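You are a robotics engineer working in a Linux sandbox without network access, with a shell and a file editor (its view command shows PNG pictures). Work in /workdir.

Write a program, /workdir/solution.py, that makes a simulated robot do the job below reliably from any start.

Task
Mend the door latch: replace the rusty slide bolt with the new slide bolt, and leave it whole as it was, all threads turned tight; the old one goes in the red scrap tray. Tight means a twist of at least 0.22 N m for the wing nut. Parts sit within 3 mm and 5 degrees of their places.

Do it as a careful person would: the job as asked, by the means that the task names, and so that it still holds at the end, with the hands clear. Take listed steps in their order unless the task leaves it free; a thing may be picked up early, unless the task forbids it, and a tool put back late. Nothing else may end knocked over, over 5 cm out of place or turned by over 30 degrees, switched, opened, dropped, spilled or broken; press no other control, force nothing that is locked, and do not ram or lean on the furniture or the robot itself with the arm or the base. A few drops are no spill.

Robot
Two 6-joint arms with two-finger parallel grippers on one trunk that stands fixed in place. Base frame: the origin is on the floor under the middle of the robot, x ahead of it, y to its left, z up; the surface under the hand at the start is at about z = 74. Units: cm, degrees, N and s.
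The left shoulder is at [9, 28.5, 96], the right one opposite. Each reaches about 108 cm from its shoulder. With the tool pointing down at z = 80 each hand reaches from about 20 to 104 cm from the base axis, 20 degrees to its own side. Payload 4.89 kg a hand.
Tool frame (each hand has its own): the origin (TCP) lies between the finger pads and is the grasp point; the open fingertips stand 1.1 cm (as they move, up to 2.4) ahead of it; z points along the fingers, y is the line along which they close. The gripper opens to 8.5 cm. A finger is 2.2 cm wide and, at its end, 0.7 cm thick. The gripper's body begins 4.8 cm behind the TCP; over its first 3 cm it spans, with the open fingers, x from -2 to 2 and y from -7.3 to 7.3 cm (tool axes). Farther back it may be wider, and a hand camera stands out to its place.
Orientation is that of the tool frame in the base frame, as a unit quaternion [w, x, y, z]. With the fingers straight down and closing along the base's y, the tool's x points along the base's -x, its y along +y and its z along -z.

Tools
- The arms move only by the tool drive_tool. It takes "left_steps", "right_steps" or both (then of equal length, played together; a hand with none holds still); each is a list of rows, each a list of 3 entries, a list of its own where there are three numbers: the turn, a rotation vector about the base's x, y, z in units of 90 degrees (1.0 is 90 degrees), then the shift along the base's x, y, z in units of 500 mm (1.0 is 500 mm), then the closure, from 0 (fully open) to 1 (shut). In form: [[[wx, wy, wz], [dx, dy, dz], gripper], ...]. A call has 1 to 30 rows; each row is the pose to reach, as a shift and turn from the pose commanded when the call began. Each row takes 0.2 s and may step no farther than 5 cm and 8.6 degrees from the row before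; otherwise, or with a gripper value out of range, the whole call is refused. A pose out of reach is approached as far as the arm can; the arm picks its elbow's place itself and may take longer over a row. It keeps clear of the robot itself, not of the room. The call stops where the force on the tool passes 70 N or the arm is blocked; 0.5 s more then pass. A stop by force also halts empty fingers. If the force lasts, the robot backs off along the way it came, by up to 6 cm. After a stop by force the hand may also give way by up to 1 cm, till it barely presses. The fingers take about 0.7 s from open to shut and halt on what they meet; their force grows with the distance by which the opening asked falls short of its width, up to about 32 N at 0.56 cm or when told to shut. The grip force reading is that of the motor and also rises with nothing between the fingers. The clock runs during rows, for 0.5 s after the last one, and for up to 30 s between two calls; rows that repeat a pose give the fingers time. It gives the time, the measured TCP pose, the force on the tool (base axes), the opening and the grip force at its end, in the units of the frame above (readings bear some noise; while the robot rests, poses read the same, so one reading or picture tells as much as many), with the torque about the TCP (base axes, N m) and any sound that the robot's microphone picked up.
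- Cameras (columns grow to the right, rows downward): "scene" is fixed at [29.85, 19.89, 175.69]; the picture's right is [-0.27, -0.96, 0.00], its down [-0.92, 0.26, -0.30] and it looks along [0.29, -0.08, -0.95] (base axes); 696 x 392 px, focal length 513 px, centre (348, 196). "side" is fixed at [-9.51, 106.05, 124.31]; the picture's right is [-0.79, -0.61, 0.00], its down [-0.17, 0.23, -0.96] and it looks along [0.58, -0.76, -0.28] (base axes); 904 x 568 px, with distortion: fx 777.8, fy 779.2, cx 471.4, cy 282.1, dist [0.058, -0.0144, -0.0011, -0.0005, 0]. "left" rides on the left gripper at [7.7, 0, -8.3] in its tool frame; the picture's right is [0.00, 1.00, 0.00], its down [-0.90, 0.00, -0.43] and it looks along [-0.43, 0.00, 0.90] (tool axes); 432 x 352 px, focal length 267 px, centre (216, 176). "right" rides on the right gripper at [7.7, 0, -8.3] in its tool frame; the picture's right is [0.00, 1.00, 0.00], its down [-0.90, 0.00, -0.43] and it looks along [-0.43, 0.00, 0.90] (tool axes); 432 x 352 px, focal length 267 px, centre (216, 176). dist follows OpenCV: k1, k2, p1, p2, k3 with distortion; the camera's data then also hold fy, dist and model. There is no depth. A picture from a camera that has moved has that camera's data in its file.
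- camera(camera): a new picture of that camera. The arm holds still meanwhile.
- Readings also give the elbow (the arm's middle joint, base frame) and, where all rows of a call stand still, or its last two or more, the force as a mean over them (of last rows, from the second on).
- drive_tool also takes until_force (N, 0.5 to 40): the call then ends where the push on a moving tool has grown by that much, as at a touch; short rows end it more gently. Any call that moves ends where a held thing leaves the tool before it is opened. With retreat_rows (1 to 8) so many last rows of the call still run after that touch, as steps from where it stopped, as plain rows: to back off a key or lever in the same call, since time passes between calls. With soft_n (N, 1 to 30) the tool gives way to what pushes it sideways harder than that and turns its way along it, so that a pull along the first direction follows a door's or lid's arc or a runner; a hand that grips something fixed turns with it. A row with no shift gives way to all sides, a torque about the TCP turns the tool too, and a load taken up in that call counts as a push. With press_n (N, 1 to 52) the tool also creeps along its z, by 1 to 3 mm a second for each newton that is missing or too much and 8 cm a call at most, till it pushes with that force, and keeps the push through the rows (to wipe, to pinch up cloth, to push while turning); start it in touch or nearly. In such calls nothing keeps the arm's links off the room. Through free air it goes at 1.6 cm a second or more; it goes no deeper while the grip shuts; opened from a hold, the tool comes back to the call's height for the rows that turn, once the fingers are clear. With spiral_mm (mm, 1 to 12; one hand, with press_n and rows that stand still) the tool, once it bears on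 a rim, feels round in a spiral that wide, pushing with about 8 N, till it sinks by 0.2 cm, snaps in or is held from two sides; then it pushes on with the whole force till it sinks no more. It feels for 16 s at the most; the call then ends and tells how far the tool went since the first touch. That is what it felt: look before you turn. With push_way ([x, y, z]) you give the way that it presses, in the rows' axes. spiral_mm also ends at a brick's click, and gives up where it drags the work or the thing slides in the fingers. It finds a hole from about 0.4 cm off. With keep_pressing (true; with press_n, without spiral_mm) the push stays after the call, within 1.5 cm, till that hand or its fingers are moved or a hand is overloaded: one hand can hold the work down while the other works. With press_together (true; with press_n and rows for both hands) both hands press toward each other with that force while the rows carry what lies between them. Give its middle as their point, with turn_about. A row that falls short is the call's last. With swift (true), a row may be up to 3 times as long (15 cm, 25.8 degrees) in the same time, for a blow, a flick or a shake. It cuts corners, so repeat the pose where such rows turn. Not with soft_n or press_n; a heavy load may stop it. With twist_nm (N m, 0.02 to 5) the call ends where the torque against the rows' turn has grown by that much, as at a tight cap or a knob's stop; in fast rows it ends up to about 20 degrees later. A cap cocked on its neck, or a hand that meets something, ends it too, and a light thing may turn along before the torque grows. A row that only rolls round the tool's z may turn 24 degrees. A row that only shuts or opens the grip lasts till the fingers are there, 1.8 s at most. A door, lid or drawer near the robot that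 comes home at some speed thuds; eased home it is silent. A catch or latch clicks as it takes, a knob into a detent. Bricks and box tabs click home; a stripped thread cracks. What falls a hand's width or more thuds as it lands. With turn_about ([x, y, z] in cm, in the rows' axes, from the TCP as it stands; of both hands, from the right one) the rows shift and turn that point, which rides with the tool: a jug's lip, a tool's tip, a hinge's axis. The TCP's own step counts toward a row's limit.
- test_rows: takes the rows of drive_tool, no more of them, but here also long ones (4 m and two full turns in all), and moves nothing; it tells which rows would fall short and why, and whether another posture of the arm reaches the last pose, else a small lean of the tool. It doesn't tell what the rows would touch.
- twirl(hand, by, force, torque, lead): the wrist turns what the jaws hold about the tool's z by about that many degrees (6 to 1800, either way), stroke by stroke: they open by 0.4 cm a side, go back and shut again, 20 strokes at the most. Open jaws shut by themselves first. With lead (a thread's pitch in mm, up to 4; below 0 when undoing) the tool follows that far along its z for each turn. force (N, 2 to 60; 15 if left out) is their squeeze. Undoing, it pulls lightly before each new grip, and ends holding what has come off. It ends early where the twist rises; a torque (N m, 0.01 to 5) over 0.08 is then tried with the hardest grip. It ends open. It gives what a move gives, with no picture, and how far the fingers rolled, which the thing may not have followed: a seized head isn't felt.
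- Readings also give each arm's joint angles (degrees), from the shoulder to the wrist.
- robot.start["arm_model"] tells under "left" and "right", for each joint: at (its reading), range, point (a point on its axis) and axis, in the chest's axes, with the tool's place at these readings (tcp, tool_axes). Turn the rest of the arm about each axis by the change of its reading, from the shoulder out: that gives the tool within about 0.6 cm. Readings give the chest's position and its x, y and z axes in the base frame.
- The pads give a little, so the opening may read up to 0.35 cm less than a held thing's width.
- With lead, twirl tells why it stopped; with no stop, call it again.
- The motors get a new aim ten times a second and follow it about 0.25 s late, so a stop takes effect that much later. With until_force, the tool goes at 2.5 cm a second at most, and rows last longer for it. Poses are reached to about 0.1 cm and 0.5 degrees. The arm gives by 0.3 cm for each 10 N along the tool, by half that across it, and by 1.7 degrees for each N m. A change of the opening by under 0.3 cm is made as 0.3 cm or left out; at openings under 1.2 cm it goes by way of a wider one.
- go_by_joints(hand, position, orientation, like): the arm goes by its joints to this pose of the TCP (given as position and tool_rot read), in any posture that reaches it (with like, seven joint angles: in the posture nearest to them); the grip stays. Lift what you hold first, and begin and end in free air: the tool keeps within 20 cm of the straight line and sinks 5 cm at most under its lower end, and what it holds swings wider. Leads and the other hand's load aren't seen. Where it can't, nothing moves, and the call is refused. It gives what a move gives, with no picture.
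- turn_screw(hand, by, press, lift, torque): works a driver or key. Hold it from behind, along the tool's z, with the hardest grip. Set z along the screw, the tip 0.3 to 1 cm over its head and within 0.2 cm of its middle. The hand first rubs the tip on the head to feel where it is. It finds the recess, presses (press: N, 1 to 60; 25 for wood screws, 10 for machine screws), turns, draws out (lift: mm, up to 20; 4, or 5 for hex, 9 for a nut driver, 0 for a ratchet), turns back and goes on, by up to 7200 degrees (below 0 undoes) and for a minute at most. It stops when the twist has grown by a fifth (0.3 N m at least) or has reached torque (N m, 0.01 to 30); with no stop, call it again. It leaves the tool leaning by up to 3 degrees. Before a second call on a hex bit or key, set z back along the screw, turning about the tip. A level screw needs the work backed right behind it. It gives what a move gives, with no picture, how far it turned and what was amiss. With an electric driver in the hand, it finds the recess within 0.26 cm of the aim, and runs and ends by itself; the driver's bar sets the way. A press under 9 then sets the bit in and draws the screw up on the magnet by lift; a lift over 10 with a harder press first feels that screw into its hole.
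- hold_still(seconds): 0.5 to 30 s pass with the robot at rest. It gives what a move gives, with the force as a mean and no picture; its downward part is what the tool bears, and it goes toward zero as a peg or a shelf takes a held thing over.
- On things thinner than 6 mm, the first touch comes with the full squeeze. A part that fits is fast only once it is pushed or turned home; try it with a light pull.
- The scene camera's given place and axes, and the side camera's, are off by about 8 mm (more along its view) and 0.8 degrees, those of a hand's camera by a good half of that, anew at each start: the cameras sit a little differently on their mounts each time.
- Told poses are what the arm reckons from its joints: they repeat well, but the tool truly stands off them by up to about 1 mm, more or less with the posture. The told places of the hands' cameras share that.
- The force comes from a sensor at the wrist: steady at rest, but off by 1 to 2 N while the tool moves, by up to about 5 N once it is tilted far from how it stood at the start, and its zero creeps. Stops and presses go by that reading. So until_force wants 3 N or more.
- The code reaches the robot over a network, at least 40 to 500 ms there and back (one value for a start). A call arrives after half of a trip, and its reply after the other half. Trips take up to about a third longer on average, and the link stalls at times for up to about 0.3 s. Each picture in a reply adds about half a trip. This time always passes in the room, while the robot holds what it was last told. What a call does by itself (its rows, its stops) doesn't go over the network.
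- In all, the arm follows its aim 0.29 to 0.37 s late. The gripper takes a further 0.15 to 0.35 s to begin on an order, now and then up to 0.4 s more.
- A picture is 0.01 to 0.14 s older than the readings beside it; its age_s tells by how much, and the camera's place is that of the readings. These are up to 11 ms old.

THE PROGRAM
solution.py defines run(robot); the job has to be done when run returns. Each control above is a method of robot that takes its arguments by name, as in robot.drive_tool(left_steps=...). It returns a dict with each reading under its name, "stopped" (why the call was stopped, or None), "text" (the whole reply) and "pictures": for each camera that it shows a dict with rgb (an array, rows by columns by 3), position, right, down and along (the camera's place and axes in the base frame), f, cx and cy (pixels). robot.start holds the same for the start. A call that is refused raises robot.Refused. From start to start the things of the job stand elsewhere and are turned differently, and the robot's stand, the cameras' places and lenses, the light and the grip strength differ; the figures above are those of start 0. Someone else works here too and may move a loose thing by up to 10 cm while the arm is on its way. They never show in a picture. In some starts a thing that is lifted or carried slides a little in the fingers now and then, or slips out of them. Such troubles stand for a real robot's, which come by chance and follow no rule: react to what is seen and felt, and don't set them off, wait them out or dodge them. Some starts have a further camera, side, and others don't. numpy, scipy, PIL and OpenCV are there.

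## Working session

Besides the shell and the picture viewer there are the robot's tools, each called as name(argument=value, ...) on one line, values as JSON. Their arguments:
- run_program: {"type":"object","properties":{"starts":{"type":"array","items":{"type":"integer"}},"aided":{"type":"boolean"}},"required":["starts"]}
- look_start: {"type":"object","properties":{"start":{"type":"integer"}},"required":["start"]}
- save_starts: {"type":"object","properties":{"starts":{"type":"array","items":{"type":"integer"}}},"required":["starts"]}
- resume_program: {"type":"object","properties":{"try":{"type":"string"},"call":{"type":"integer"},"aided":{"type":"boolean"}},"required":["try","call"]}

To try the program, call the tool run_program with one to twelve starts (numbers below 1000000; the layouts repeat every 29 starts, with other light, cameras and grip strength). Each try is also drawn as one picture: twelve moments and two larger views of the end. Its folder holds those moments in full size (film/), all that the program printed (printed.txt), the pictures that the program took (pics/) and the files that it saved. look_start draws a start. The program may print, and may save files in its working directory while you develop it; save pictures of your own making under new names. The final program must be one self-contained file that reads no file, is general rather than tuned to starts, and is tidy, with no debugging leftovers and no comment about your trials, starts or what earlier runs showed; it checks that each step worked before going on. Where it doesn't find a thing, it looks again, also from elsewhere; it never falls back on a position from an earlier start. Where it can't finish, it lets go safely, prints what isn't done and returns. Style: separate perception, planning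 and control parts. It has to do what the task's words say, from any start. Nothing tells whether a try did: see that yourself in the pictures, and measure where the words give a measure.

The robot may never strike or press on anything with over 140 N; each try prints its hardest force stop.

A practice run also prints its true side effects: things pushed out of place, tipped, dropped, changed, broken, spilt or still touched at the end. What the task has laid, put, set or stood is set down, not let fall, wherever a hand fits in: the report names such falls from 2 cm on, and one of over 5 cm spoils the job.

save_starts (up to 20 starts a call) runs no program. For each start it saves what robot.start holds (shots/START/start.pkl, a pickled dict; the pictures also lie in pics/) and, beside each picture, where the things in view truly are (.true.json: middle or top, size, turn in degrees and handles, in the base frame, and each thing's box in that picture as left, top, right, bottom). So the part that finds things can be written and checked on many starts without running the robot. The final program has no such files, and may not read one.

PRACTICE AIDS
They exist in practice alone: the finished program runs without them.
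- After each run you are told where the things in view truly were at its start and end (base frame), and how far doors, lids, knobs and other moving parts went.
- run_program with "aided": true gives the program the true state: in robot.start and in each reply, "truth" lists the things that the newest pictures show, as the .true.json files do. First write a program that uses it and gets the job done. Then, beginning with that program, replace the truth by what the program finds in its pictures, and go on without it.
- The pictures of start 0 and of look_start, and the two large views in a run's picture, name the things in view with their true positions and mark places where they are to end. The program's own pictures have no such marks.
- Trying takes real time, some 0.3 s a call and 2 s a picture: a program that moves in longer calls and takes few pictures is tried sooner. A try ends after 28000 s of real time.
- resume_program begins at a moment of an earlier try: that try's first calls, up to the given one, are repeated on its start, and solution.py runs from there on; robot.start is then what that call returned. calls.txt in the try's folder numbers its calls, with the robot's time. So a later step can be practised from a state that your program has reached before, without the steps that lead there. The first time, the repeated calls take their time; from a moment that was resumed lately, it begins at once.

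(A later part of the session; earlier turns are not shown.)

```bash
cd /workdir; cat src/00_head.py src/10_geometry.py src/20_models.py src/30_perception.py
```

```text
"""Mend the door latch: swap the rusty slide bolt for the new one.

Parts of this file: geometry, models, perception, planning, control, the job.
Units are cm, degrees, N and N m; poses are 4 x 4 matrices in the base frame.
"""
import functools
import itertools

import cv2
import numpy as np
from scipy.spatial import KDTree
from scipy.spatial.transform import Rotation


# ---------------------------------------------------------------------------
# Geometry
# ---------------------------------------------------------------------------

def pose(x=0.0, y=0.0, z=0.0, yaw=0.0, pitch=0.0, roll=0.0):
    """A pose that is turned about z, then its own y, then its own x."""
    result = np.eye(4)
    result[:3, :3] = Rotation.from_euler("ZYX", [yaw, pitch, roll], degrees=True).as_matrix()
    result[:3, 3] = x, y, z
    return result


def inverse(frame):
    result = np.eye(4)
    result[:3, :3] = frame[:3, :3].T
    result[:3, 3] = -frame[:3, :3].T @ frame[:3, 3]
    return result


def transform(frame, points):
    return np.asarray(points, float) @ frame[:3, :3].T + frame[:3, 3]


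def nudged(frame, shift=(0, 0, 0), turn=(0, 0, 0)):
    """The frame, shifted and turned (rotation vector, radians) along the base's axes."""
    result = frame.copy()
    result[:3, :3] = Rotation.from_rotvec(turn).as_matrix() @ frame[:3, :3]
    result[:3, 3] += shift
    return result


def raised(frame, height):
    return nudged(frame, (0, 0, height))


def yaw_of(frame):
    """The turn about the vertical that is left when the frame's tilt is taken out."""
    return np.degrees(np.arctan2(frame[1, 0] - frame[0, 1], frame[0, 0] + frame[1, 1]))


def tilt_of(frame):
    return np.degrees(np.arccos(np.clip(frame[2, 2], -1, 1)))


def levelled(frame, z):
    return pose(frame[0, 3], frame[1, 3], z, yaw_of(frame))


def wrapped(angle, period=360.0):
    return (angle + period / 2) % period - period / 2


def distance(a, b):
    return np.linalg.norm(a[:3, 3] - b[:3, 3])


def angle_between(a, b):
    return np.degrees(Rotation.from_matrix(a[:3, :3].T @ b[:3, :3]).magnitude())


def between(a, b, share):
    """A pose on the way from a to b.  The yaw never passes through 180 degrees."""
    def parts(frame):
        yaw = yaw_of(frame)
        tilt = Rotation.from_matrix((pose(yaw=-yaw) @ frame)[:3, :3]).as_rotvec()
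        return np.array([*frame[:3, 3], yaw, *tilt])

    mixed = (1 - share) * parts(a) + share * parts(b)
    return pose(*mixed[:4]) @ nudged(np.eye(4), turn=mixed[4:])


def spread(corners, stride, turn=8.0):
    """Poses from the first corner (left out) to the last, at most a stride and a turn apart."""
    poses = []
    for a, b in zip(corners, corners[1:]):
        angle = abs(yaw_of(b) - yaw_of(a))
        angle += angle_between(pose(yaw=-yaw_of(a)) @ a, pose(yaw=-yaw_of(b)) @ b)
        count = int(np.ceil(max(distance(a, b) / stride, angle / turn) - 1e-6))
        poses += [between(a, b, (k + 1) / count) for k in range(count)]
    return poses or [corners[-1]]


def rectangle(x0, x1, y0, y1):
    return np.array([(x0, y0), (x1, y0), (x1, y1), (x0, y1)], float)


def circle(x, y, radius, corners=16):
    """A polygon whose sides touch the circle at their middles."""
    angles = (np.arange(corners) + 0.5) * 2 * np.pi / corners
    return np.c_[np.cos(angles), np.sin(angles)] * radius / np.cos(np.pi / corners) + (x, y)


def ring(outline, level, axis=2):
    """A flat outline, set at a level along one axis."""
    return np.insert(np.asarray(outline, float), axis, level, axis=1)


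class Solid:
    """A convex body between two rings of corners.

    Its edges are rows of (start, end, normal of one face, normal of the other face).
    """

    def __init__(self, first, second):
        self.rings = first, second
        self.corners = np.vstack([first, second])
        middle = self.corners.mean(0)
        count = len(first)

        def plane(a, b, c):
            normal = np.cross(b - a, c - a)
            normal *= np.sign(normal @ (a - middle)) / np.linalg.norm(normal)
            return np.append(normal, normal @ a)

        caps = [plane(r[0], r[count // 3], r[2 * count // 3]) for r in (first, second)]
        sides = [plane(first[i - 1], first[i], second[i]) for i in range(count)]
        self.planes = np.array(caps + sides)
        self.edges = []
        for i, side in enumerate(sides):
            self.edges += [(first[i - 1], first[i], caps[0][:3], side[:3]),
                           (second[i - 1], second[i], caps[1][:3], side[:3]),
                           (first[i], second[i], side[:3], sides[(i + 1) % count][:3])]


def prism(outline, low, high, axis=2):
    return Solid(ring(outline, low, axis), ring(outline, high, axis))


def box(x0, x1, y0, y1, z0, z1):
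    return prism(rectangle(x0, x1, y0, y1), z0, z1)


def mark(outline, level, axis=2, facing=1):
    """The edges of a hole or a patch of colour on a flat face."""
    corners, normal = ring(outline, level, axis), np.eye(3)[axis] * facing
    return [(corners[i - 1], corners[i], normal, normal) for i in range(len(corners))]


class Shape:
    """A rigid thing made of convex solids, with points spread along its edges."""

    def __init__(self, solids, marks=(), spacing=0.4):
        self.solids = solids
        self.corners = np.vstack([solid.corners for solid in solids])
        self.middle = (self.corners.min(0) + self.corners.max(0)) / 2
        self.radius = np.linalg.norm(self.corners - self.middle, axis=1).max()
        self.planes = np.vstack([solid.planes for solid in solids])
        self.first_planes = np.cumsum([0] + [len(solid.planes) for solid in solids[:-1]])
        rows = []
        for start, end, one, other in [e for solid in solids for e in solid.edges] + list(marks):
            length = np.linalg.norm(end - start)
            count = max(1, round(length / spacing))
            rounded = 0.75 < one @ other < 0.9999
            for share in (np.arange(count) + 0.5) / count:
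                rows.append([*(start + share * (end - start)), *(end - start) / length,
                             *one, *other, rounded, min(1, length / count / spacing)])
        rows = np.array(rows)
        self.points, self.tangents = rows[:, 0:3], rows[:, 3:6]
        self.one, self.other = rows[:, 6:9], rows[:, 9:12]
        self.rounded, self.weights = rows[:, 12] > 0, rows[:, 13]

    def surface(self):
        """Points all over the shape's edges and the end faces of its solids."""
        patches = [self.points, self.corners]
        for corners in (corners for solid in self.solids for corners in solid.rings):
            middle = corners.mean(0)
            for a, b in zip(corners, np.roll(corners, 1, axis=0)):
                rim = np.linspace(a, b, int(np.linalg.norm(b - a) / 0.4) + 2)
                count = int(np.linalg.norm(a - middle) / 0.4) + 2
                patches.append(np.linspace(rim, np.tile(middle, (len(rim), 1)), count))
        return np.vstack([patch.reshape(-1, 3) for patch in patches])

    def facing(self, eye):
        """Which edge points show from the eye; a rounded side shows only as an outline."""
        sight = eye - self.points
        one, other = (sight * self.one).sum(1) > 0, (sight * self.other).sum(1) > 0
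        return np.where(self.rounded, one ^ other, one | other)

    def hides(self, eye, points, margin=-0.02):
        """Which points lie behind or in this shape, grown by the margin."""
        room = self.planes[:, 3] + margin - self.planes[:, :3] @ eye
        pace = (points - eye) @ self.planes[:, :3].T
        reached = room / np.where(np.abs(pace) < 1e-9, 1e-9, pace)
        enters = np.maximum.reduceat(np.where(pace <= -1e-9, reached, 0), self.first_planes, 1)
        leaves = np.minimum.reduceat(np.where(pace > -1e-9, reached, 1), self.first_planes, 1)
        return (enters < np.minimum(leaves, 1)).any(1)


# ---------------------------------------------------------------------------
# Models: what the things and the gripper look like
#
# Each thing's origin is in the middle of its underside.  As assembled, x runs
# from stud to stud and y along the bolt, from its nose to its tab.
# ---------------------------------------------------------------------------

TABLE = 74.0
STUD_OFFSET = 4.4
STUD_TOP = 5.03
BOLT_SEAT = 2.6
COVER_SEAT = 3.42
NUT_SEAT = 3.72
THREAD_START = 4.5
THREAD_PITCH = 0.125
CYLINDER_Y = -3.8
LUG_Y = 1.25
BOLT_Y = 0.75
TRAY_HALF_SIZE = (12.85, 7.35)
TRAY_FLOOR = 0.4
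TRAY_RIM = 3.0
PAD_HALF = 1.1


def board_parts():
    solids = [box(-8.98, 8.98, -14.28, 14.28, 0, 1.84), box(-8.49, 8.49, -13.99, 13.99, 1.84, 2.3),
              box(-6.2, 6.2, -6.2, 6.2, 2.3, BOLT_SEAT)]
    marks = []
    for side in (-1, 1):
        solids += [box(side * 6.84, side * 8.06, -13.99, 13.99, 2.3, 2.75),
                   box(side * 1.7, side * 2.39, -5.48, 5.48, BOLT_SEAT, 3.37),
                   box(side * 1.94, side * 3.96, -12.74, -9.84, 2.3, 4.6),
                   prism(circle(side * STUD_OFFSET, 0, 0.86, 12), BOLT_SEAT, COVER_SEAT),
                   prism(circle(side * STUD_OFFSET, 0, 0.33, 10), COVER_SEAT, STUD_TOP)]
        for end in (-1, 1):
            marks += mark(circle(side * 5.8, end * 13.12, 0.36, 8), 2.32)
    return solids, marks


def cover_parts(z=0.0):
    face, top = z + 0.3, z + 2.72
    solids = [box(-6.01, 6.01, -6.01, 6.01, z, face),
              prism(circle(0, CYLINDER_Y, 1.58, 20), face, top)]
    marks = mark(circle(0, CYLINDER_Y, 1.2), top) + mark(rectangle(-0.35, 0.35, -1.07, 5.05), face)
    for side in (-1, 1):
        marks += mark(circle(side * STUD_OFFSET, 0, 0.49, 10), face)
    return solids, marks


def shut_latch_shape():
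    (board, screws), (cover, holes) = board_parts(), cover_parts(COVER_SEAT)
    return Shape(board + cover, screws + holes, spacing=0.6)


def bolt_shape():
    half_bar = [(1.0, -9.73), (1.58, -8.58), (1.58, 9.73)]
    half_lug = [(1.48, 0.64), (1.48, 3.08), (1.36, 3.54), (1.02, 3.88), (0.56, 4.0)]
    bar = half_bar + [(-x, y) for x, y in half_bar[::-1]]
    lug = np.array(half_lug + [(-y, z) for y, z in half_lug[::-1]]) + (LUG_Y, 0)
    solids = [prism(bar, 0, 0.64), box(-1.58, 1.58, 9.08, 9.73, 0.64, 3.45),
              prism(lug, -0.2, 0.2, 0)]
    hole = circle(LUG_Y, 2.72, 0.56, 8)
    return Shape(solids, mark(hole, 0.2, 0, 1) + mark(hole, -0.2, 0, -1))


def nut_shape():
    wing = np.array([(0.6, 0.17), (1.1, 0.17), (2.04, 1.2), (2.02, 1.75), (1.86, 2.12),
                     (1.21, 2.08), (0.63, 1.07)])
    solids = [prism(circle(0, 0, 0.835), 0, 1.07)]
    solids += [prism(wing * (side, 1), -0.16, 0.16, 0) for side in (-1, 1)]
    bore = circle(0, 0, 0.4, 10)
    return Shape(solids, mark(bore, 1.07) + mark(bore, 0, 2, -1), spacing=0.25)


def tray_shape():
    (x, y), wall = TRAY_HALF_SIZE, 0.35
    solids = [box(-x, x, -y, y, 0, TRAY_FLOOR)]
    for side in (-1, 1):
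        solids += [box(-x, x, side * (y - wall), side * y, TRAY_FLOOR, TRAY_RIM),
                   box(side * (x - wall), side * x, wall - y, y - wall, TRAY_FLOOR, TRAY_RIM)]
    return Shape(solids, spacing=1.0)


def leaflet_shape():
    """The instruction sheet, which leans back behind the latch.  Its origin is at its foot."""
    face = np.array([(0, -21, 0), (0, 21, 0), (13.4, 21, 26.5), (13.4, -21, 26.5)], float)
    return Shape([Solid(face, face + (0.3, 0, 0))], spacing=1.0)


def fingertip_level(opening):
    return -np.interp(opening, [1.7, 3.0, 4.2, 6.5, 8.5], [2.36, 2.30, 2.16, 1.75, 1.05])


@functools.lru_cache(maxsize=None)
def gripper_shape(opening, camera=False):
    """The gripper in the hand's frame: z up along the fingers, y the way they close."""
    tip, inner = fingertip_level(opening), opening / 2
    solids = [box(-2.0, 2.0, -4.5, 4.5, 4.8, 9.0)]
    for side in (-1, 1):
        backing = np.array([(0.7, 0.4), (1.25, 0.4), (2.6, 3.8), (0.7, 3.8)]) + (inner, tip)
        link = np.array([(0.1, 3.9), (0.9, 2.7), (2.2, 3.7), (4.0, 6.3), (4.0, 7.5 - tip),
                         (0.1, 7.5 - tip)]) + (inner, tip)
        solids += [box(-PAD_HALF, PAD_HALF, side * inner, side * (inner + 0.75), tip, tip + 3.9),
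                   prism(backing * (side, 1), -0.8, 0.8, 0), prism(link * (side, 1), -1.4, 1.4, 0)]
    if camera:
        solids.append(box(-10.5, -2.0, -2.5, 2.5, 7.0, 12.0))
    return Shape(solids, spacing=0.6)


class Grasp:
    """A way to hold a thing: the hand's pose in the thing's frame, and the width it grips."""

    def __init__(self, hand, pinch, width, drawback=0.0, play=1.5):
        self.hand, self.pinch, self.drawback = hand, np.array(pinch, float), drawback
        self.width, self.opening = width, max(width, 1.0) + play


def upright_grasps(pinch, width, yaws, leans, drawback_across=0.0):
    return [Grasp(pose(*pinch, yaw, lean) @ pose(z=1.2 + PAD_HALF * np.tan(np.radians(abs(lean)))),
                  pinch, width, abs(lean) + drawback_across * abs(np.sin(np.radians(yaw))))
            for yaw in yaws for lean in both_ways(*leans)]


def patch(xs, ys, z):
    return np.array([(x, y, z) for x in xs for y in ys], float)


def both_ways(*angles):
    return [0, *angles, *(-angle for angle in angles)]


class Thing:
    """A thing of the job, and where it is.

    `period` is the turn after which it looks the same, and `leans` are the ways in which
    it may lie after a fall.  Where none of its `grasps` fits, it can be gripped between
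    the two points of one of its `pinches`.  `misses` are hand poses that failed to grip it,
    and `drags` are points to which it was to be drawn.
    """

    def __init__(self, name, shape, colour, coloured_points,
                 grasps=(), leans=(), pinches=(), period=360):
        self.name, self.shape, self.period = name, shape, period
        self.colour, self.coloured_points = colour, coloured_points
        self.grasps, self.leans, self.pinches = list(grasps), list(leans), np.array(pinches, float)
        self.pose, self.stud = None, None
        self.misses, self.drags = [], []

    @property
    def middle(self):
        return transform(self.pose, self.shape.middle)

    @property
    def on_stud(self):
        return self.stud is not None and self.stud.carries()


def bolt(name, colour):
    leans = [pose(roll=roll) @ pose(pitch=pitch)
             for roll in both_ways(7, 14, 21, 35) for pitch in both_ways(15, 30, 55, 90)]
    pinches = [((-1.58, y, 0.3), (1.58, y, 0.3)) for y in (-1.7, 4.2)]
    pinches += [((0, -1.7, 0), (0, -1.7, 0.64)), ((-0.2, LUG_Y, 3.0), (0.2, LUG_Y, 3.0))]
    return Thing(name, bolt_shape(), colour, patch((-0.9, 0.9), (-8, -6, -4, -2, 4.5, 6.5), 0.64),
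                 upright_grasps((0, LUG_Y, 2.9), 0.4, (90, -90), (10, 20, 30)), leans, pinches)


def cover():
    leans = [pose(pitch=pitch, roll=roll)
             for pitch, roll in itertools.product(both_ways(12, 24, 36), repeat=2)]
    grasps = upright_grasps((0, CYLINDER_Y, 1.7), 3.2, range(0, 360, 30), (15, 30), 20)
    return Thing("cover", Shape(*cover_parts()), "brass", ring(circle(0, CYLINDER_Y, 0.8, 8), 2.72),
< truncated lines 375-553 >
...nts[index])
        shown = self.free[self.cells(self.project(points))] > 0
        middle = transform(place, shape.middle)
        blockers = [(shape, place)] + [
            (other.shape, other.pose) for other in others
            if np.linalg.norm(other.middle - middle) < other.shape.radius + shape.radius + 4]
        for blocker, at in blockers:
            local = inverse(at)
            shown[shown] = ~blocker.hides(transform(local, eye), transform(local, points[shown]))
        index, points = index[shown], points[shown]
        pixels = self.project(points)
        along = self.project(points + 0.01 * shape.tangents[index] @ place[:3, :3].T) - pixels
        length = np.linalg.norm(along, axis=1) + 1e-9
        scale = 0.01 * self.focal / np.linalg.norm(points - eye, axis=1)
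        weights = shape.weights[index] * np.minimum(length / scale, 1)
        return points, pixels, along[:, ::-1] * (1, -1) / length[:, None], weights

    def nearest_edges(self, pixels, normals, reach):
        """For each pixel: the offset of the likeliest edge along its normal, and its quality."""
        if not len(pixels):
            return np.zeros(0), np.zeros(0)
        steps = np.arange(-reach - 0.5, reach + 0.51, 0.5)
        spots = (pixels[:, None] + steps[:, None] * normals[:, None]).astype(np.float32)
        xx, xy, yy = cv2.split(cv2.remap(self.tensor, spots, None, cv2.INTER_CUBIC))
        nx, ny = normals[:, :1], normals[:, 1:]
        energy = np.maximum(xx * nx * nx + 2 * xy * nx * ny + yy * ny * ny, 0)
        across = np.sqrt(energy)
        strength = np.maximum(across - np.sqrt(np.maximum(xx + yy - energy, 0)), 0)[:, 1:-1]
        before, at, after = across[:, :-2], across[:, 1:-1], across[:, 2:]
        quality = self.quality(strength) * ((at >= before) & (at > after))
        merit = quality * strength ** 0.3 * np.exp(-0.5 * (steps[1:-1] / (0.6 * reach)) ** 2)
        best = np.arange(len(pixels)), merit.argmax(1)
        bend = np.minimum(before[best] - 2 * at[best] + after[best], -1e-9)
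        fine = np.clip(0.25 * (before[best] - after[best]) / bend, -0.25, 0.25)
        return steps[1:-1][best[1]] + fine, quality[best]

    def direction_maps(self, spread, others):
        """Edge evidence for each direction in the picture, without the edges of known things."""
        xx, xy, yy = cv2.split(self.tensor)
        strength = np.sqrt(np.hypot(xx - yy, 2 * xy))
        strength = np.maximum(strength - cv2.GaussianBlur(strength, (0, 0), 4), 0)
        quality = self.quality(1.5 * strength) * self.free
        normal = np.degrees(np.arctan2(2 * xy, xx - yy)) / 2
        explained = np.zeros((DIRECTIONS, *quality.shape), np.uint8)
        for other in others:
            rest = [thing for thing in others if thing is not other]
            _, pixels, normals, _ = self.seen_edges(other, other.pose, rest)
            for pixel, (nx, ny) in zip(pixels, normals):
                ends = np.rint([pixel - (-5 * ny, 5 * nx), pixel + (-5 * ny, 5 * nx)]).astype(int)
                for turn in (-1, 0, 1):
                    layer = explained[(direction_of(-ny, nx) + turn) % DIRECTIONS]
                    cv2.line(layer, *map(tuple, ends.tolist()), 1, 4)
        kernel = cv2.getStructuringElement(cv2.MORPH_ELLIPSE, (2 * spread + 1,) * 2)
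        maps = []
        for k in range(DIRECTIONS):
            off = wrapped(normal + 90 - k * 180 / DIRECTIONS, 180)
            evidence = quality * np.exp(-(off / 20) ** 2) * (1 - 0.8 * explained[k])
            maps.append(cv2.dilate(evidence.astype(np.float32), kernel))
        return np.maximum(maps - 0.7 * np.mean(maps, axis=0), 0)


def direction_of(dx, dy):
    return np.rint(np.arctan2(dy, dx) * DIRECTIONS / np.pi).astype(int) % DIRECTIONS


def twist_pose(twist):
    return nudged(np.eye(4), twist[:3], twist[3:])


def fit(views, thing, start, others, play, reaches=(8, 5, 3, 2, 2), axes=np.eye(4), mount=None):
    """Move a thing from a rough pose till its edges lie on those in the views.

    The play is along the given axes, else the base's.  With a mount, that is
    corrected as well.  Returns the thing's pose.
    """
    spreads = np.array([play, MOUNT_PLAY if mount else (1e-6,) * 6], float)
    spreads[:, 3:] = np.radians(spreads[:, 3:])
    prior = 1 / spreads.ravel() ** 2
    pivot = pose(*thing.shape.middle)
    pivot[:3, :3] = Rotation.from_matrix(start[:3, :3].T @ axes[:3, :3]).as_matrix()
    place, state = start, np.zeros(12)
    if mount:
        state[6:] = *mount.error[:3, 3], *Rotation.from_matrix(mount.error[:3, :3]).as_rotvec()
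    for reach in reaches:
        rows, offsets, weights = [], [], []
        for view in views:
            points, pixels, normals, weight = view.seen_edges(thing, place, others)
            offset, quality = view.nearest_edges(pixels, normals, reach)
            local = transform(inverse(view.frame), points)
            depth = local[:, 2:]
            slope = np.c_[normals, -(normals * local[:, :2] / depth).sum(1)] * view.focal / depth
            to_thing = inverse(place @ pivot)
            own_slope = slope @ (to_thing @ view.frame)[:3, :3].T
            rows.append(np.c_[own_slope, np.cross(transform(to_thing, points), own_slope),
                              -slope, -np.cross(local, slope)])
            offsets.append(offset)
            weights.append(weight * quality)
        rows, offsets, weights = np.vstack(rows), np.hstack(offsets), np.hstack(weights)
        step = np.zeros(12)
        for _ in range(5):
            trust = 0.25 * weights / (1 + ((offsets - rows @ step) / max(0.7, reach / 3)) ** 2)
            step = np.linalg.solve(rows.T @ (rows * trust[:, None]) + np.diag(prior),
                                   rows.T @ (trust * offsets) - prior * state)
        state += step
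        place = place @ pivot @ twist_pose(step[:6]) @ inverse(pivot)
        if mount:
            mount.error = twist_pose(state[6:])
    return place


def support(views, thing, place, others=()):
    """The share of a thing's edges that the views show where that pose puts them."""
    found = expected = 0.0
    for view in views:
        _, pixels, normals, weights = view.seen_edges(thing, place, others)
        offsets, quality = view.nearest_edges(pixels, normals, 2)
        found += weights @ (quality * np.exp(-(offsets / 1.6) ** 2)) / view.mount.clarity
        expected += max(weights.sum(), 0.12 * thing.shape.weights.sum())
    return found / expected


def colour_share(views, thing, place):
    """The share of a thing's coloured points that have their colour in the views."""
    hits = shown = 0
    for view in views:
        cells = view.cells(view.project(transform(place, thing.coloured_points)))
        hits += view.tinted(thing.colour)[cells].sum()
        shown += view.free[cells].sum()
    return hits / max(shown, 1)


def evidence_volume(views, thing, others, grid, levels):
    """Edge evidence for each level heading, and colour evidence last, at each level and cell."""
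    cell = grid[1, 0, 0] - grid[0, 0, 0]
    total = np.zeros((DIRECTIONS + 1, len(levels), *grid.shape[:2]), np.float32)
    count = np.zeros(total.shape[1:], np.float32)
    for view in views:
        middle = grid + (0, 0, np.mean(levels))
        range_ = view.frame[2, 3] - np.mean(levels)
        maps = view.direction_maps(max(1, round(0.7 * cell * view.focal / range_)), others)
        tint = cv2.blur(view.tinted(thing.colour).astype(np.float32), (3, 3))
        pixels, directions = view.project(middle), []
        for angle in np.arange(DIRECTIONS) * np.pi / DIRECTIONS:
            along = view.project(middle + (0.1 * np.cos(angle), 0.1 * np.sin(angle), 0)) - pixels
            directions.append(direction_of(along[..., 0], along[..., 1]))
        for k, level in enumerate(levels):
            rows, columns = view.cells(view.project(grid + (0, 0, level)))
            free = view.free[rows, columns]
            total[:-1, k] += maps[np.array(directions), rows, columns] * free
            total[-1, k] += tint[rows, columns]
            count[k] += free
    return np.rint(total * 100 / np.maximum(count, 1)).astype(np.uint16)


def template(thing, lean):
    """What a thing with that lean shows from above: points, and their edges' headings.

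    The points are measured from under its middle.  The last ones have no heading, but its colour.
    """
    shape, above = thing.shape, 200 * lean[2, :3]
    tangents = transform(lean, shape.tangents)
    index = np.flatnonzero(shape.facing(above) & (np.abs(tangents[:, 2]) < 0.5)
                           & ~shape.hides(above, shape.points))
    index = index[np.searchsorted(np.cumsum(shape.weights[index]),
                                  np.linspace(0, shape.weights[index].sum(), 72, False))]
    frame = lean @ pose(*-shape.middle)
    frame[2, 3] -= transform(frame, shape.corners)[:, 2].min()
    points = np.vstack([shape.points[index], np.resize(thing.coloured_points, (24, 3))])
    return frame, transform(frame, points), tangents[index]


def search(views, thing, others, centre, radius, cell, height=0.0, leans=None, yaws=None, keep=8):
    """Rough poses of a thing near a place, best first.

    Each lean is tried at each yaw, all over a square round the centre, with the
    thing's lowest point anywhere from the table up to the given height.
    """
    shape, rise = thing.shape, 0.5
    yaws = yaws or range(0, thing.period, 5 if shape.radius > 5 else 15)
    templates = [template(thing, lean) for lean in leans or [np.eye(4)]]
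    half, rim = int(radius / cell), int(shape.radius / cell) + 2
    axis = np.arange(-half - rim, half + rim + 1) * cell
    grid = np.stack(np.meshgrid(axis + centre[0], axis + centre[1], [0.0], indexing="ij"), -1)
    size, layers = 2 * half + 1, int(height / rise) + 1
    tallest = max(points[:, 2].max() for _, points, _ in templates)
    levels = TABLE + rise * np.arange(layers + int(tallest / rise) + 1)
    volume = evidence_volume(views, thing, others, grid[:, :, 0], levels)

    found = []
    for (frame, points, tangents), yaw in itertools.product(templates, yaws):
        channels = np.full(len(points), DIRECTIONS)
        channels[:len(tangents)] = direction_of(*transform(pose(yaw=yaw), tangents).T[:2])
        cells = np.rint(transform(pose(yaw=yaw), points) / (cell, cell, rise)).astype(int)
        score = np.zeros((layers, size, size), np.uint16)
        for channel, (i, j, k) in zip(channels, (cells + (rim, rim, 0)).tolist()):
            score += volume[channel, k:k + layers, i:i + size, j:j + size]
        for _ in range(2):
            k, i, j = np.unravel_index(score.argmax(), score.shape)
            foot = pose(*grid[i + rim, j + rim, 0, :2], levels[k], yaw)
            found.append((int(score[k, i, j]), foot @ frame))
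            score[:, max(i - rim, 0):i + rim, max(j - rim, 0):j + rim] = 0

    best = []
    for _, place in sorted(found, key=lambda entry: -entry[0]):
        if all(distance(place, other) > 1 or angle_between(place, other) > 12 for other in best):
            best.append(place)
            if len(best) == keep:
                break
    return best


def possible(thing, place, others):
    """Whether a thing can be there: not sunk into the table, and not where its twin is."""
    middle = transform(place, thing.shape.middle)
    twins = [other for other in others if other.shape.radius == thing.shape.radius]
    return (transform(place, thing.shape.corners)[:, 2].min() > TABLE - 0.8
            and all(np.linalg.norm(twin.middle - middle) > 1 for twin in twins))


def fits(views, thing, starts, others, *how):
    """The support and the pose of each possible fit from the starts."""
    places = [fit(views, thing, start, others, *how) for start in starts]
    return [(support(views, thing, place, others), place) for place in places
            if possible(thing, place, others)]


def best_fit(*problem):
    return max(fits(*problem), key=lambda entry: entry[0], default=(0.0, None))


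def recognise(views, thing, kit, centre, expected=None):
    """A thing's pose from views of the ground round a centre, or None.

    It is sought where it is expected, then upright nearby, then as after a fall.
    """
    others = kit.besides(thing)
    cell, terrain = 0.2 if thing.shape.radius < 5 else 0.35, Terrain(others, 0)

    def candidates():
        yield [] if expected is None else [expected]
        yield search(views, thing, others, centre, 12, cell, 6)
        if thing.leans:
            yield search(views, thing, others, centre, 10, 1.5 * cell, 4, thing.leans, keep=16)

    def merit(entry):
        """Fainter edges will do where a thing's own colour shows and it rests on something."""
        score, place = entry
        return score + 0.12 * (thing.colour != "grey" and colour_share(views, thing, place) > 0.8
                               and abs(terrain.headroom(thing.shape, place)) < 0.4)

    found = []
    for starts in candidates():
        found += fits(views, thing, starts, others, FREE)
        if any(score > SURE for score, _ in found):
            break
    best = max(found, key=merit, default=None)
    if best is None or merit(best) < FOUND:
        return None
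    score, place = best
    levels = kit.levels_for(thing, place[:3, 3])
    level = levels[np.abs(levels - place[2, 3]).argmin()]
    if tilt_of(place) < 8 and abs(level - place[2, 3]) < (0.6 if level == levels[0] else 0.25):
        flat = fit(views, thing, levelled(place, level), others, FLAT, (5, 3, 2, 2))
        if support(views, thing, flat, others) > score - (0.12 if level == levels[0] else 0.05):
            return flat
    return place


def leaflet_pose(views, kit):
    """The pose of the leaflet behind the latch, or None if the views don't show it."""
    centre = kit.board.pose[:2, 3] + (22, 0)
    starts = search(views, kit.leaflet, [kit.board], centre, 16, 0.6, yaws=range(-18, 19, 3))
    score, place = best_fit(views, kit.leaflet, starts, [], FLAT, (14, 10, 7, 5, 3, 2))
    return place if score > FOUND else None


def pose_in_hand(view, thing, expected):
    """The support and the pose of a held thing, which may have slid or turned in the fingers."""
    pivot = view.hand @ pose(z=-1.2)

    def attempt(play, *choices):
        starts = [pivot @ pose(x, 0, -slide, yaw, pitch) @ inverse(pivot) @ expected
                  for x, slide, yaw, pitch in itertools.product(*choices)]
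        return best_fit([view], thing, starts, (), play, (7, 4, 3, 2, 2), view.hand)

    slides = 0.4 * np.arange(6)
    slid = attempt((0.05, 0.1, 0.6, 1e-4, 1e-4, 5), [0], slides, both_ways(3, 12, 22), [0])
    turned = attempt((0.1, 0.1, 0.6, 2, 10, 5), [0], slides[::2], [0], [0])
    if max(slid[0], turned[0]) < 0.55:
        turned = attempt((0.3, 0.1, 1, 2, 10, 10), both_ways(0.5, 1), slides[::2],
                         both_ways(12), both_ways(8, 20))
    return turned if turned[0] > slid[0] + 0.08 else slid
```

```bash
cd /workdir; cat src/40_planning.py src/50_control.py
```

```text
# ---------------------------------------------------------------------------
# Planning: places, grasps and paths
# ---------------------------------------------------------------------------

# A held thing can slide this far before it leaves the fingers; it is carried that much higher.
MOST_SLIDE = 2.4
MOST_YAW = 125.0
MOST_LEAN = 60.0
# Behind the latch stands the leaflet.  Things swing only up to this far behind its middle.
FRONT_OF_LEAFLET = 8.0


class Place:
    """Where a thing is to go, and how it is set down there.

    It may first touch up to `gap` above its place; each of the `shifts` is one try.
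    A `rim` round the place stands that much higher.
    """

    gap = MOST_SLIDE - 0.2
    rim = 0.0
    shifts = [(0, 0, 0)] * 2
    exact = False

    def __init__(self, kit, thing):
        self.kit, self.thing = kit, thing
        self.anchor = kit.board

    def offsets(self, grasp):
        """The poses, relative to the anchor, in which the thing may be set down; best first."""
        raise NotImplementedError

    def holds(self):
        """Whether the thing is there."""
        raise NotImplementedError


class Seat(Place):
    """A part's own place on the latch."""

    gap = 0.4
    shifts = [(0, 0, 0)] + [(x, y, 0) for x, y in [*circle(0, 0, 0.07, 4), *circle(0, 0, 0.14, 6)]]
    exact = True

    def __init__(self, kit, thing, offset):
        super().__init__(kit, thing)
        self.offset = offset

    @property
    def pose(self):
        return self.anchor.pose @ self.offset

    def offsets(self, grasp):
        return [self.offset]

    def holds(self, tolerance=0.17):
        return (distance(self.thing.pose, self.pose) < tolerance
                and angle_between(self.thing.pose, self.pose) < 2.5)


class Stud(Seat):
    """A wing nut's place.  The nut is set down on the start of the thread."""

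    gap = 0.25

    def __init__(self, kit, nut, side):
        super().__init__(kit, nut, pose(side * STUD_OFFSET, 0, NUT_SEAT))
        nut.stud, self.tight = self, False

    def offsets(self, grasp):
        """The hand stands upright, with a clockwise half turn ahead of it."""
        offset = raised(self.offset, THREAD_START - NUT_SEAT) @ pose(yaw=90 - yaw_of(grasp.hand))
        return [offset] if tilt_of(grasp.hand) < 5 else []

    def carries(self):
        """Whether the nut is on this stud at all."""
        local = inverse(self.pose) @ self.thing.pose
        return np.hypot(*local[:2, 3]) < 0.4 and abs(local[2, 3]) < 1.2 and tilt_of(local) < 15

    def holds(self, tolerance=0.2):
        return self.tight and distance(self.thing.pose, self.pose) < tolerance


class Scrap(Place):
    """The floor of the scrap tray."""

    rim = TRAY_RIM - TRAY_FLOOR

    def __init__(self, kit, thing):
        super().__init__(kit, thing)
        self.anchor = kit.tray

    def offsets(self, grasp):
        return [pose(z=TRAY_FLOOR, yaw=yaw) for yaw in (90, -90)]

    def holds(self):
        corners = transform(inverse(self.anchor.pose) @ self.thing.pose, self.thing.shape.corners)
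        return np.all(np.abs(corners[:, :2]) < TRAY_HALF_SIZE) and corners[:, 2].min() < 1.0


class Spot(Place):
    """Free table in front of the latch, near a wished point and away from shunned ones."""

    def __init__(self, kit, thing, wish, shunned=()):
        super().__init__(kit, thing)
        self.wish, self.shunned = wish, shunned

    def point(self):
        room = max(np.hypot(*self.thing.shape.corners[:, :2].T).max() + 1.5,
                   9.0 if tilt_of(self.thing.pose) > 30 else 5.0)
        taken = np.vstack([transform(inverse(self.anchor.pose) @ other.pose, other.shape.points)
                           for other in self.kit.besides(self.thing)] + list(self.shunned))
        points = patch(np.arange(-31, -12), np.arange(-26, 27), 0)
        gaps = np.array([np.hypot(*(taken - point)[:, :2].T).min() for point in points])
        costs = np.hypot(*(points[:, :2] - self.wish).T) + 100 * np.maximum(room - gaps, 0)
        return points[costs.argmin()]

    def offsets(self, grasp):
        """The thing is set down as upright as the hand can lean for."""
        axis, offsets = np.cross(grasp.hand[:3, 2], (0, 0, 1)) + 1e-9, []
        for excess in {max(tilt_of(grasp.hand) - lean, 0) for lean in (MOST_LEAN - 2, 48, 35, 0)}:
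            tipped = nudged(np.eye(4), turn=np.radians(excess) * axis / np.linalg.norm(axis))
            tipped = raised(tipped, -transform(tipped, self.thing.shape.corners)[:, 2].min())
            offsets += [pose(*self.point, yaw) @ tipped for yaw in both_ways(45, 90, 135) + [180]]
        return sorted(offsets, key=lambda offset: round(tilt_of(offset)))

    def holds(self):
        corners = transform(inverse(self.anchor.pose) @ self.thing.pose, self.thing.shape.corners)
        return (tilt_of(self.thing.pose) < 4 and abs(self.thing.pose[2, 3] - TABLE) < 0.2
                and corners[:, 0].max() < -10.0)


def headroom_of(grasp, hand, terrain):
    """How far the gripper stays above the terrain: on its way in, and once it has shut."""
    wide, shut = (gripper_shape(opening, True) for opening in (grasp.opening, grasp.width))
    return min(terrain.headroom(wide, hand @ pose(z=1.5)), terrain.headroom(wide, hand),
               terrain.headroom(shut, hand))


def improvised_grasps(thing, terrain):
    """Grasps for a thing that lies tipped over or hemmed in, as deep as the terrain allows."""
    for pinch, way in itertools.product(thing.pinches, (1, -1)):
        contacts = transform(thing.pose, pinch)
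        x, y, z = way * (contacts[1] - contacts[0])
        yaw, slope = np.degrees([np.arctan2(-x, y), np.arctan2(z, np.hypot(x, y))])
        rolls = {roll for roll in (0, round(slope / 2), round(slope)) if abs(slope - roll) < 25}
        angles = [(0, lean) for lean in both_ways(15, 33, 46)] + [(12, 0), (-12, 0)]
        for roll, (turn, lean), aside, play in itertools.product(
                rolls, angles, both_ways(0.4, 0.8), (1.5, 0.7)):
            hand = pose(*contacts.mean(0), yaw + turn, 0, roll) @ pose(pitch=lean)
            hand = hand @ pose(aside, 0, 1.4)
            if tilt_of(hand) > MOST_LEAN or abs(yaw_of(hand)) > MOST_YAW:
                continue
            width = round(abs(hand[:3, 1] @ (x, y, z)), 1)
            grasp = Grasp(hand, pinch.mean(0), width, play=play)
            hand = raised(hand, max(-headroom_of(grasp, hand, terrain), 0))
            bite = bite_of(thing, inverse(thing.pose) @ hand, pinch, width)
            if bite > (0.2 if lean else 0):
                skew = 4 * max(abs(slope - roll) - 9, 0) + abs(turn)
                drawback = 25 + skew + 100 * max(0.5 - bite, 0) - 8 * play
                yield Grasp(inverse(thing.pose) @ hand, grasp.pinch, width, drawback, play)


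def bite_of(thing, hand, pinch, width):
    """How far within the pads a pinch lies; 0 if they would shut on something else first."""
    x, y, z = transform(inverse(hand), thing.shape.surface).T
    tip = fingertip_level(width)
    if np.any((np.abs(x) < PAD_HALF + 0.1) & (z > tip - 0.1) & (np.abs(y) > width / 2 + 0.3)):
        return 0.0
    x, _, z = transform(inverse(hand), pinch).T
    return min(z.min() - tip, PAD_HALF - np.abs(x).max())


def transfers(place, grasp_in_use=None):
    """The ways to bring a thing to a place, as (grasp, offset, hand poses); best first."""
    thing, ways = place.thing, []
    terrain = Terrain(place.kit.besides(thing), 0.2)
    grasps = [grasp_in_use] if grasp_in_use else list(thing.grasps)
    if thing.on_stud:
        grasps = [grasp for grasp in grasps if tilt_of(grasp.hand) < 5]
    elif not (grasp_in_use or place.exact):
        grasps += improvised_grasps(thing, terrain)
    for grasp in grasps:
        start = thing.pose @ grasp.hand
        misses = sum(distance(start, miss) < 0.6 and angle_between(start, miss) < 12
                     for miss in thing.misses)
        for rank, offset in enumerate(place.offsets(grasp)):
            hands = [place.anchor.pose @ offset @ grasp.hand] + ([] if grasp_in_use else [start])
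            if all(abs(yaw_of(hand)) <= MOST_YAW and tilt_of(hand) <= MOST_LEAN for hand in hands):
                topples = np.interp(tilt_of(offset), (0, 43, 50, 180), (0, 20, 110, 160))
                cost = grasp.drawback + 30 * misses + rank + topples + sum(
                    0.5 * tilt_of(hand) + 0.1 * max(abs(yaw_of(hand)) - 80, 0) for hand in hands)
                ways.append((cost, grasp, offset, hands))
    for _, grasp, offset, hands in sorted(ways, key=lambda way: way[0]):
        if all(headroom_of(grasp, hand, terrain) > -0.02 for hand in hands):
            yield grasp, offset, hands


def dragging_hands(kit, thing):
    """From and to where the shut fingertips can draw a hemmed-in thing towards the open.

    A way that has been tried in vain comes last.
    """
    others, points = kit.besides(thing), transform(thing.pose, thing.shape.points)
    taken = np.vstack([transform(other.pose, other.shape.surface) for other in others])
    walls = KDTree(taken[taken[:, 2] > points[:, 2].min() + 0.3, :2])

    def promise(shift):
        tried = sum(np.hypot(*((thing.middle - goal)[:2] + shift)) < 2.5 for goal in thing.drags)
        room = sum(walls.query(points[:, :2] + share * shift)[0].min() for share in shares)
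        return room - 100 * tried

    shares = (0, 0.2, 0.4, 0.7, 1)
    shifts = sorted(circle(0, 0, 3, 16), key=promise, reverse=True)
    terrain, top, fingers = Terrain(others, 0.2), Terrain([thing], 0), gripper_shape(0, True)
    spots = sorted(patch(np.arange(-2, 2.1, 0.5), np.arange(-2, 2.1, 0.5), 0), key=np.linalg.norm)
    for shift, spot, yaw in itertools.product(shifts, spots, both_ways(30, 60, 90)):
        hand = pose(*(thing.middle + spot), yaw)
        hand = raised(hand, -top.headroom(fingers, hand))
        if all(terrain.headroom(fingers, nudged(hand, (*(share * shift), 0))) > 0.1
               for share in shares):
            return hand, nudged(hand, (*shift, 0))
    return None


def route(start, goal, front):
    """The corners of a way that turns and goes sideways only at x up to `front`."""
    return [start, *(nudged(end, (min(front - end[0, 3], 0), 0, 0)) for end in (start, goal)), goal]


def carrying_path(place, held, width, start, goal):
    """Hand poses from above start to above goal that keep the held thing low, but clear."""
    kit, thing = place.kit, place.thing
    terrain = Terrain(kit.besides(thing), 1.5)
    gripper = gripper_shape(width, True)
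    middle = pose(*transform(held, thing.shape.middle))
    front = kit.board.pose[0, 3] + FRONT_OF_LEAFLET - thing.shape.radius
    corners = route(start @ middle, goal @ middle, front)
    hands = [start] + [frame @ inverse(middle) for frame in spread(corners, 1.5, 6)]
    heights = np.array([hand[2, 3] + max(MOST_SLIDE - terrain.headroom(thing.shape, hand @ held),
                                         1.0 - terrain.headroom(gripper, hand)) for hand in hands])
    heights[-1] = max(heights[-1], goal[2, 3] + place.rim + MOST_SLIDE)
    heights = np.minimum(np.maximum.accumulate(heights), np.maximum.accumulate(heights[::-1])[::-1])
    index = np.arange(len(hands))
    return [raised(hand, (heights - 1.5 * np.abs(index - k)).max() - hand[2, 3])
            for k, hand in enumerate(hands)]


# ---------------------------------------------------------------------------
# Control: one arm
#
# The hand's frame is the tool's, turned over: its z points up along the
# fingers, and at yaw 0 its camera is on the robot's side.
# ---------------------------------------------------------------------------

WIDE = 8.52
SHUT = 0.0
MOST_ROWS = 30


class Setback(Exception):
    """A step went wrong, and may be tried again."""


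class Arm:
    """Drives one arm, and keeps track of the pose and opening that it was last told."""

    def __init__(self, robot, side):
        self.robot, self.side = robot, side
        self.readings = robot.start
        self.mount = Mount(inverse(self.hand) @ camera_pose(robot.start["pictures"][side]))
        self.aim, self.opening = self.hand, WIDE

    @property
    def hand(self):
        w, x, y, z = self.readings[f"{self.side}_tool_rot"]
        hand = pose(*self.readings[f"{self.side}_position"])
        hand[:3, :3] = Rotation.from_quat([x, y, z, w]).as_matrix() @ np.diag([-1, 1, -1])
        return hand

    @property
    def width(self):
        return self.readings[f"{self.side}_width"]

    @property
    def force(self):
        return np.array(self.readings[f"{self.side}_ft_force"])

    @property
    def twist(self):
        return self.readings[f"{self.side}_moment"][2]

    def look(self):
        picture = self.robot.camera(camera=self.side)["pictures"][self.side]
        return View(picture, self.mount, self.hand, self.width)

    def rows(self, steps):
        """The robot's rows for steps of (pose, opening), as arguments of a call."""
        rows, before = [], np.zeros(3)
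        for goal, opening in steps:
            turn = Rotation.from_matrix(goal[:3, :3] @ self.aim[:3, :3].T).as_rotvec(degrees=True)
            if np.linalg.norm(turn - before) > 180:
                turn *= 1 - 360 / np.linalg.norm(turn)
            before = turn
            shift = goal[:3, 3] - self.aim[:3, 3]
            rows.append([(turn / 90).tolist(), (shift / 50).tolist(), 1 - opening / WIDE])
        return {f"{self.side}_steps": rows}

    def reaches(self, goal):
        steps = [(between(self.aim, goal, k / 4), self.opening) for k in range(1, 5)]
        return "fall short" not in self.robot.test_rows(**self.rows(steps))["text"]

    def drive(self, *legs, **limits):
        """Play legs of (poses, opening).  Returns why the robot stopped on the way, or None."""
        steps = [(goal, opening) for poses, opening in legs for goal in poses]
        for first in range(0, len(steps), MOST_ROWS):
            batch = steps[first:first + MOST_ROWS]
            self.readings = self.robot.drive_tool(**self.rows(batch), **limits)
            self.opening = batch[-1][1]
            if self.readings["stopped"]:
                hand, line = self.hand, spread([self.aim, *(goal for goal, _ in batch)], 0.03, 0.4)
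                self.aim = min([self.aim, *line],
                               key=lambda p: distance(p, hand) + 0.05 * angle_between(p, hand))
                return self.readings["stopped"]
            self.aim = batch[-1][0]
        return None

    def move(self, *corners, stride=4.0, opening=None):
        """Go through free air by these corners, and make up for what the arm ends off."""
        opening = self.opening if opening is None else opening
        for _ in range(3):
            poses = spread([self.aim, *corners], stride)
            stopped = self.drive((poses + poses[-1:], opening))
            if stopped or np.linalg.norm(self.force) > 15:
                raise Setback(stopped or "the hand met something on its way")
            off = self.hand[:3, 3] - self.aim[:3, 3]
            if np.linalg.norm(off) < 0.17 and angle_between(self.hand, self.aim) < 1.0:
                self.aim = nudged(self.aim, 0.3 * off,
                                  (0, 0, 0.3 * np.radians(yaw_of(self.hand) - yaw_of(self.aim))))
                return
            self.aim, corners = self.hand, corners[-1:]

    def feel(self, goal, force, stride):
        """Go straight to a pose, but stop at that much force.  Tells whether it stopped."""
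        poses = spread([self.aim, goal], stride)
        return self.drive((poses, self.opening), until_force=force) is not None

    def set_opening(self, opening):
        self.drive(([self.aim] * 3, opening))

    def grips(self, least, most):
        """Whether the fingers are shut on something of that width."""
        return self.opening == SHUT and max(least, 0.2) < self.width < most
```

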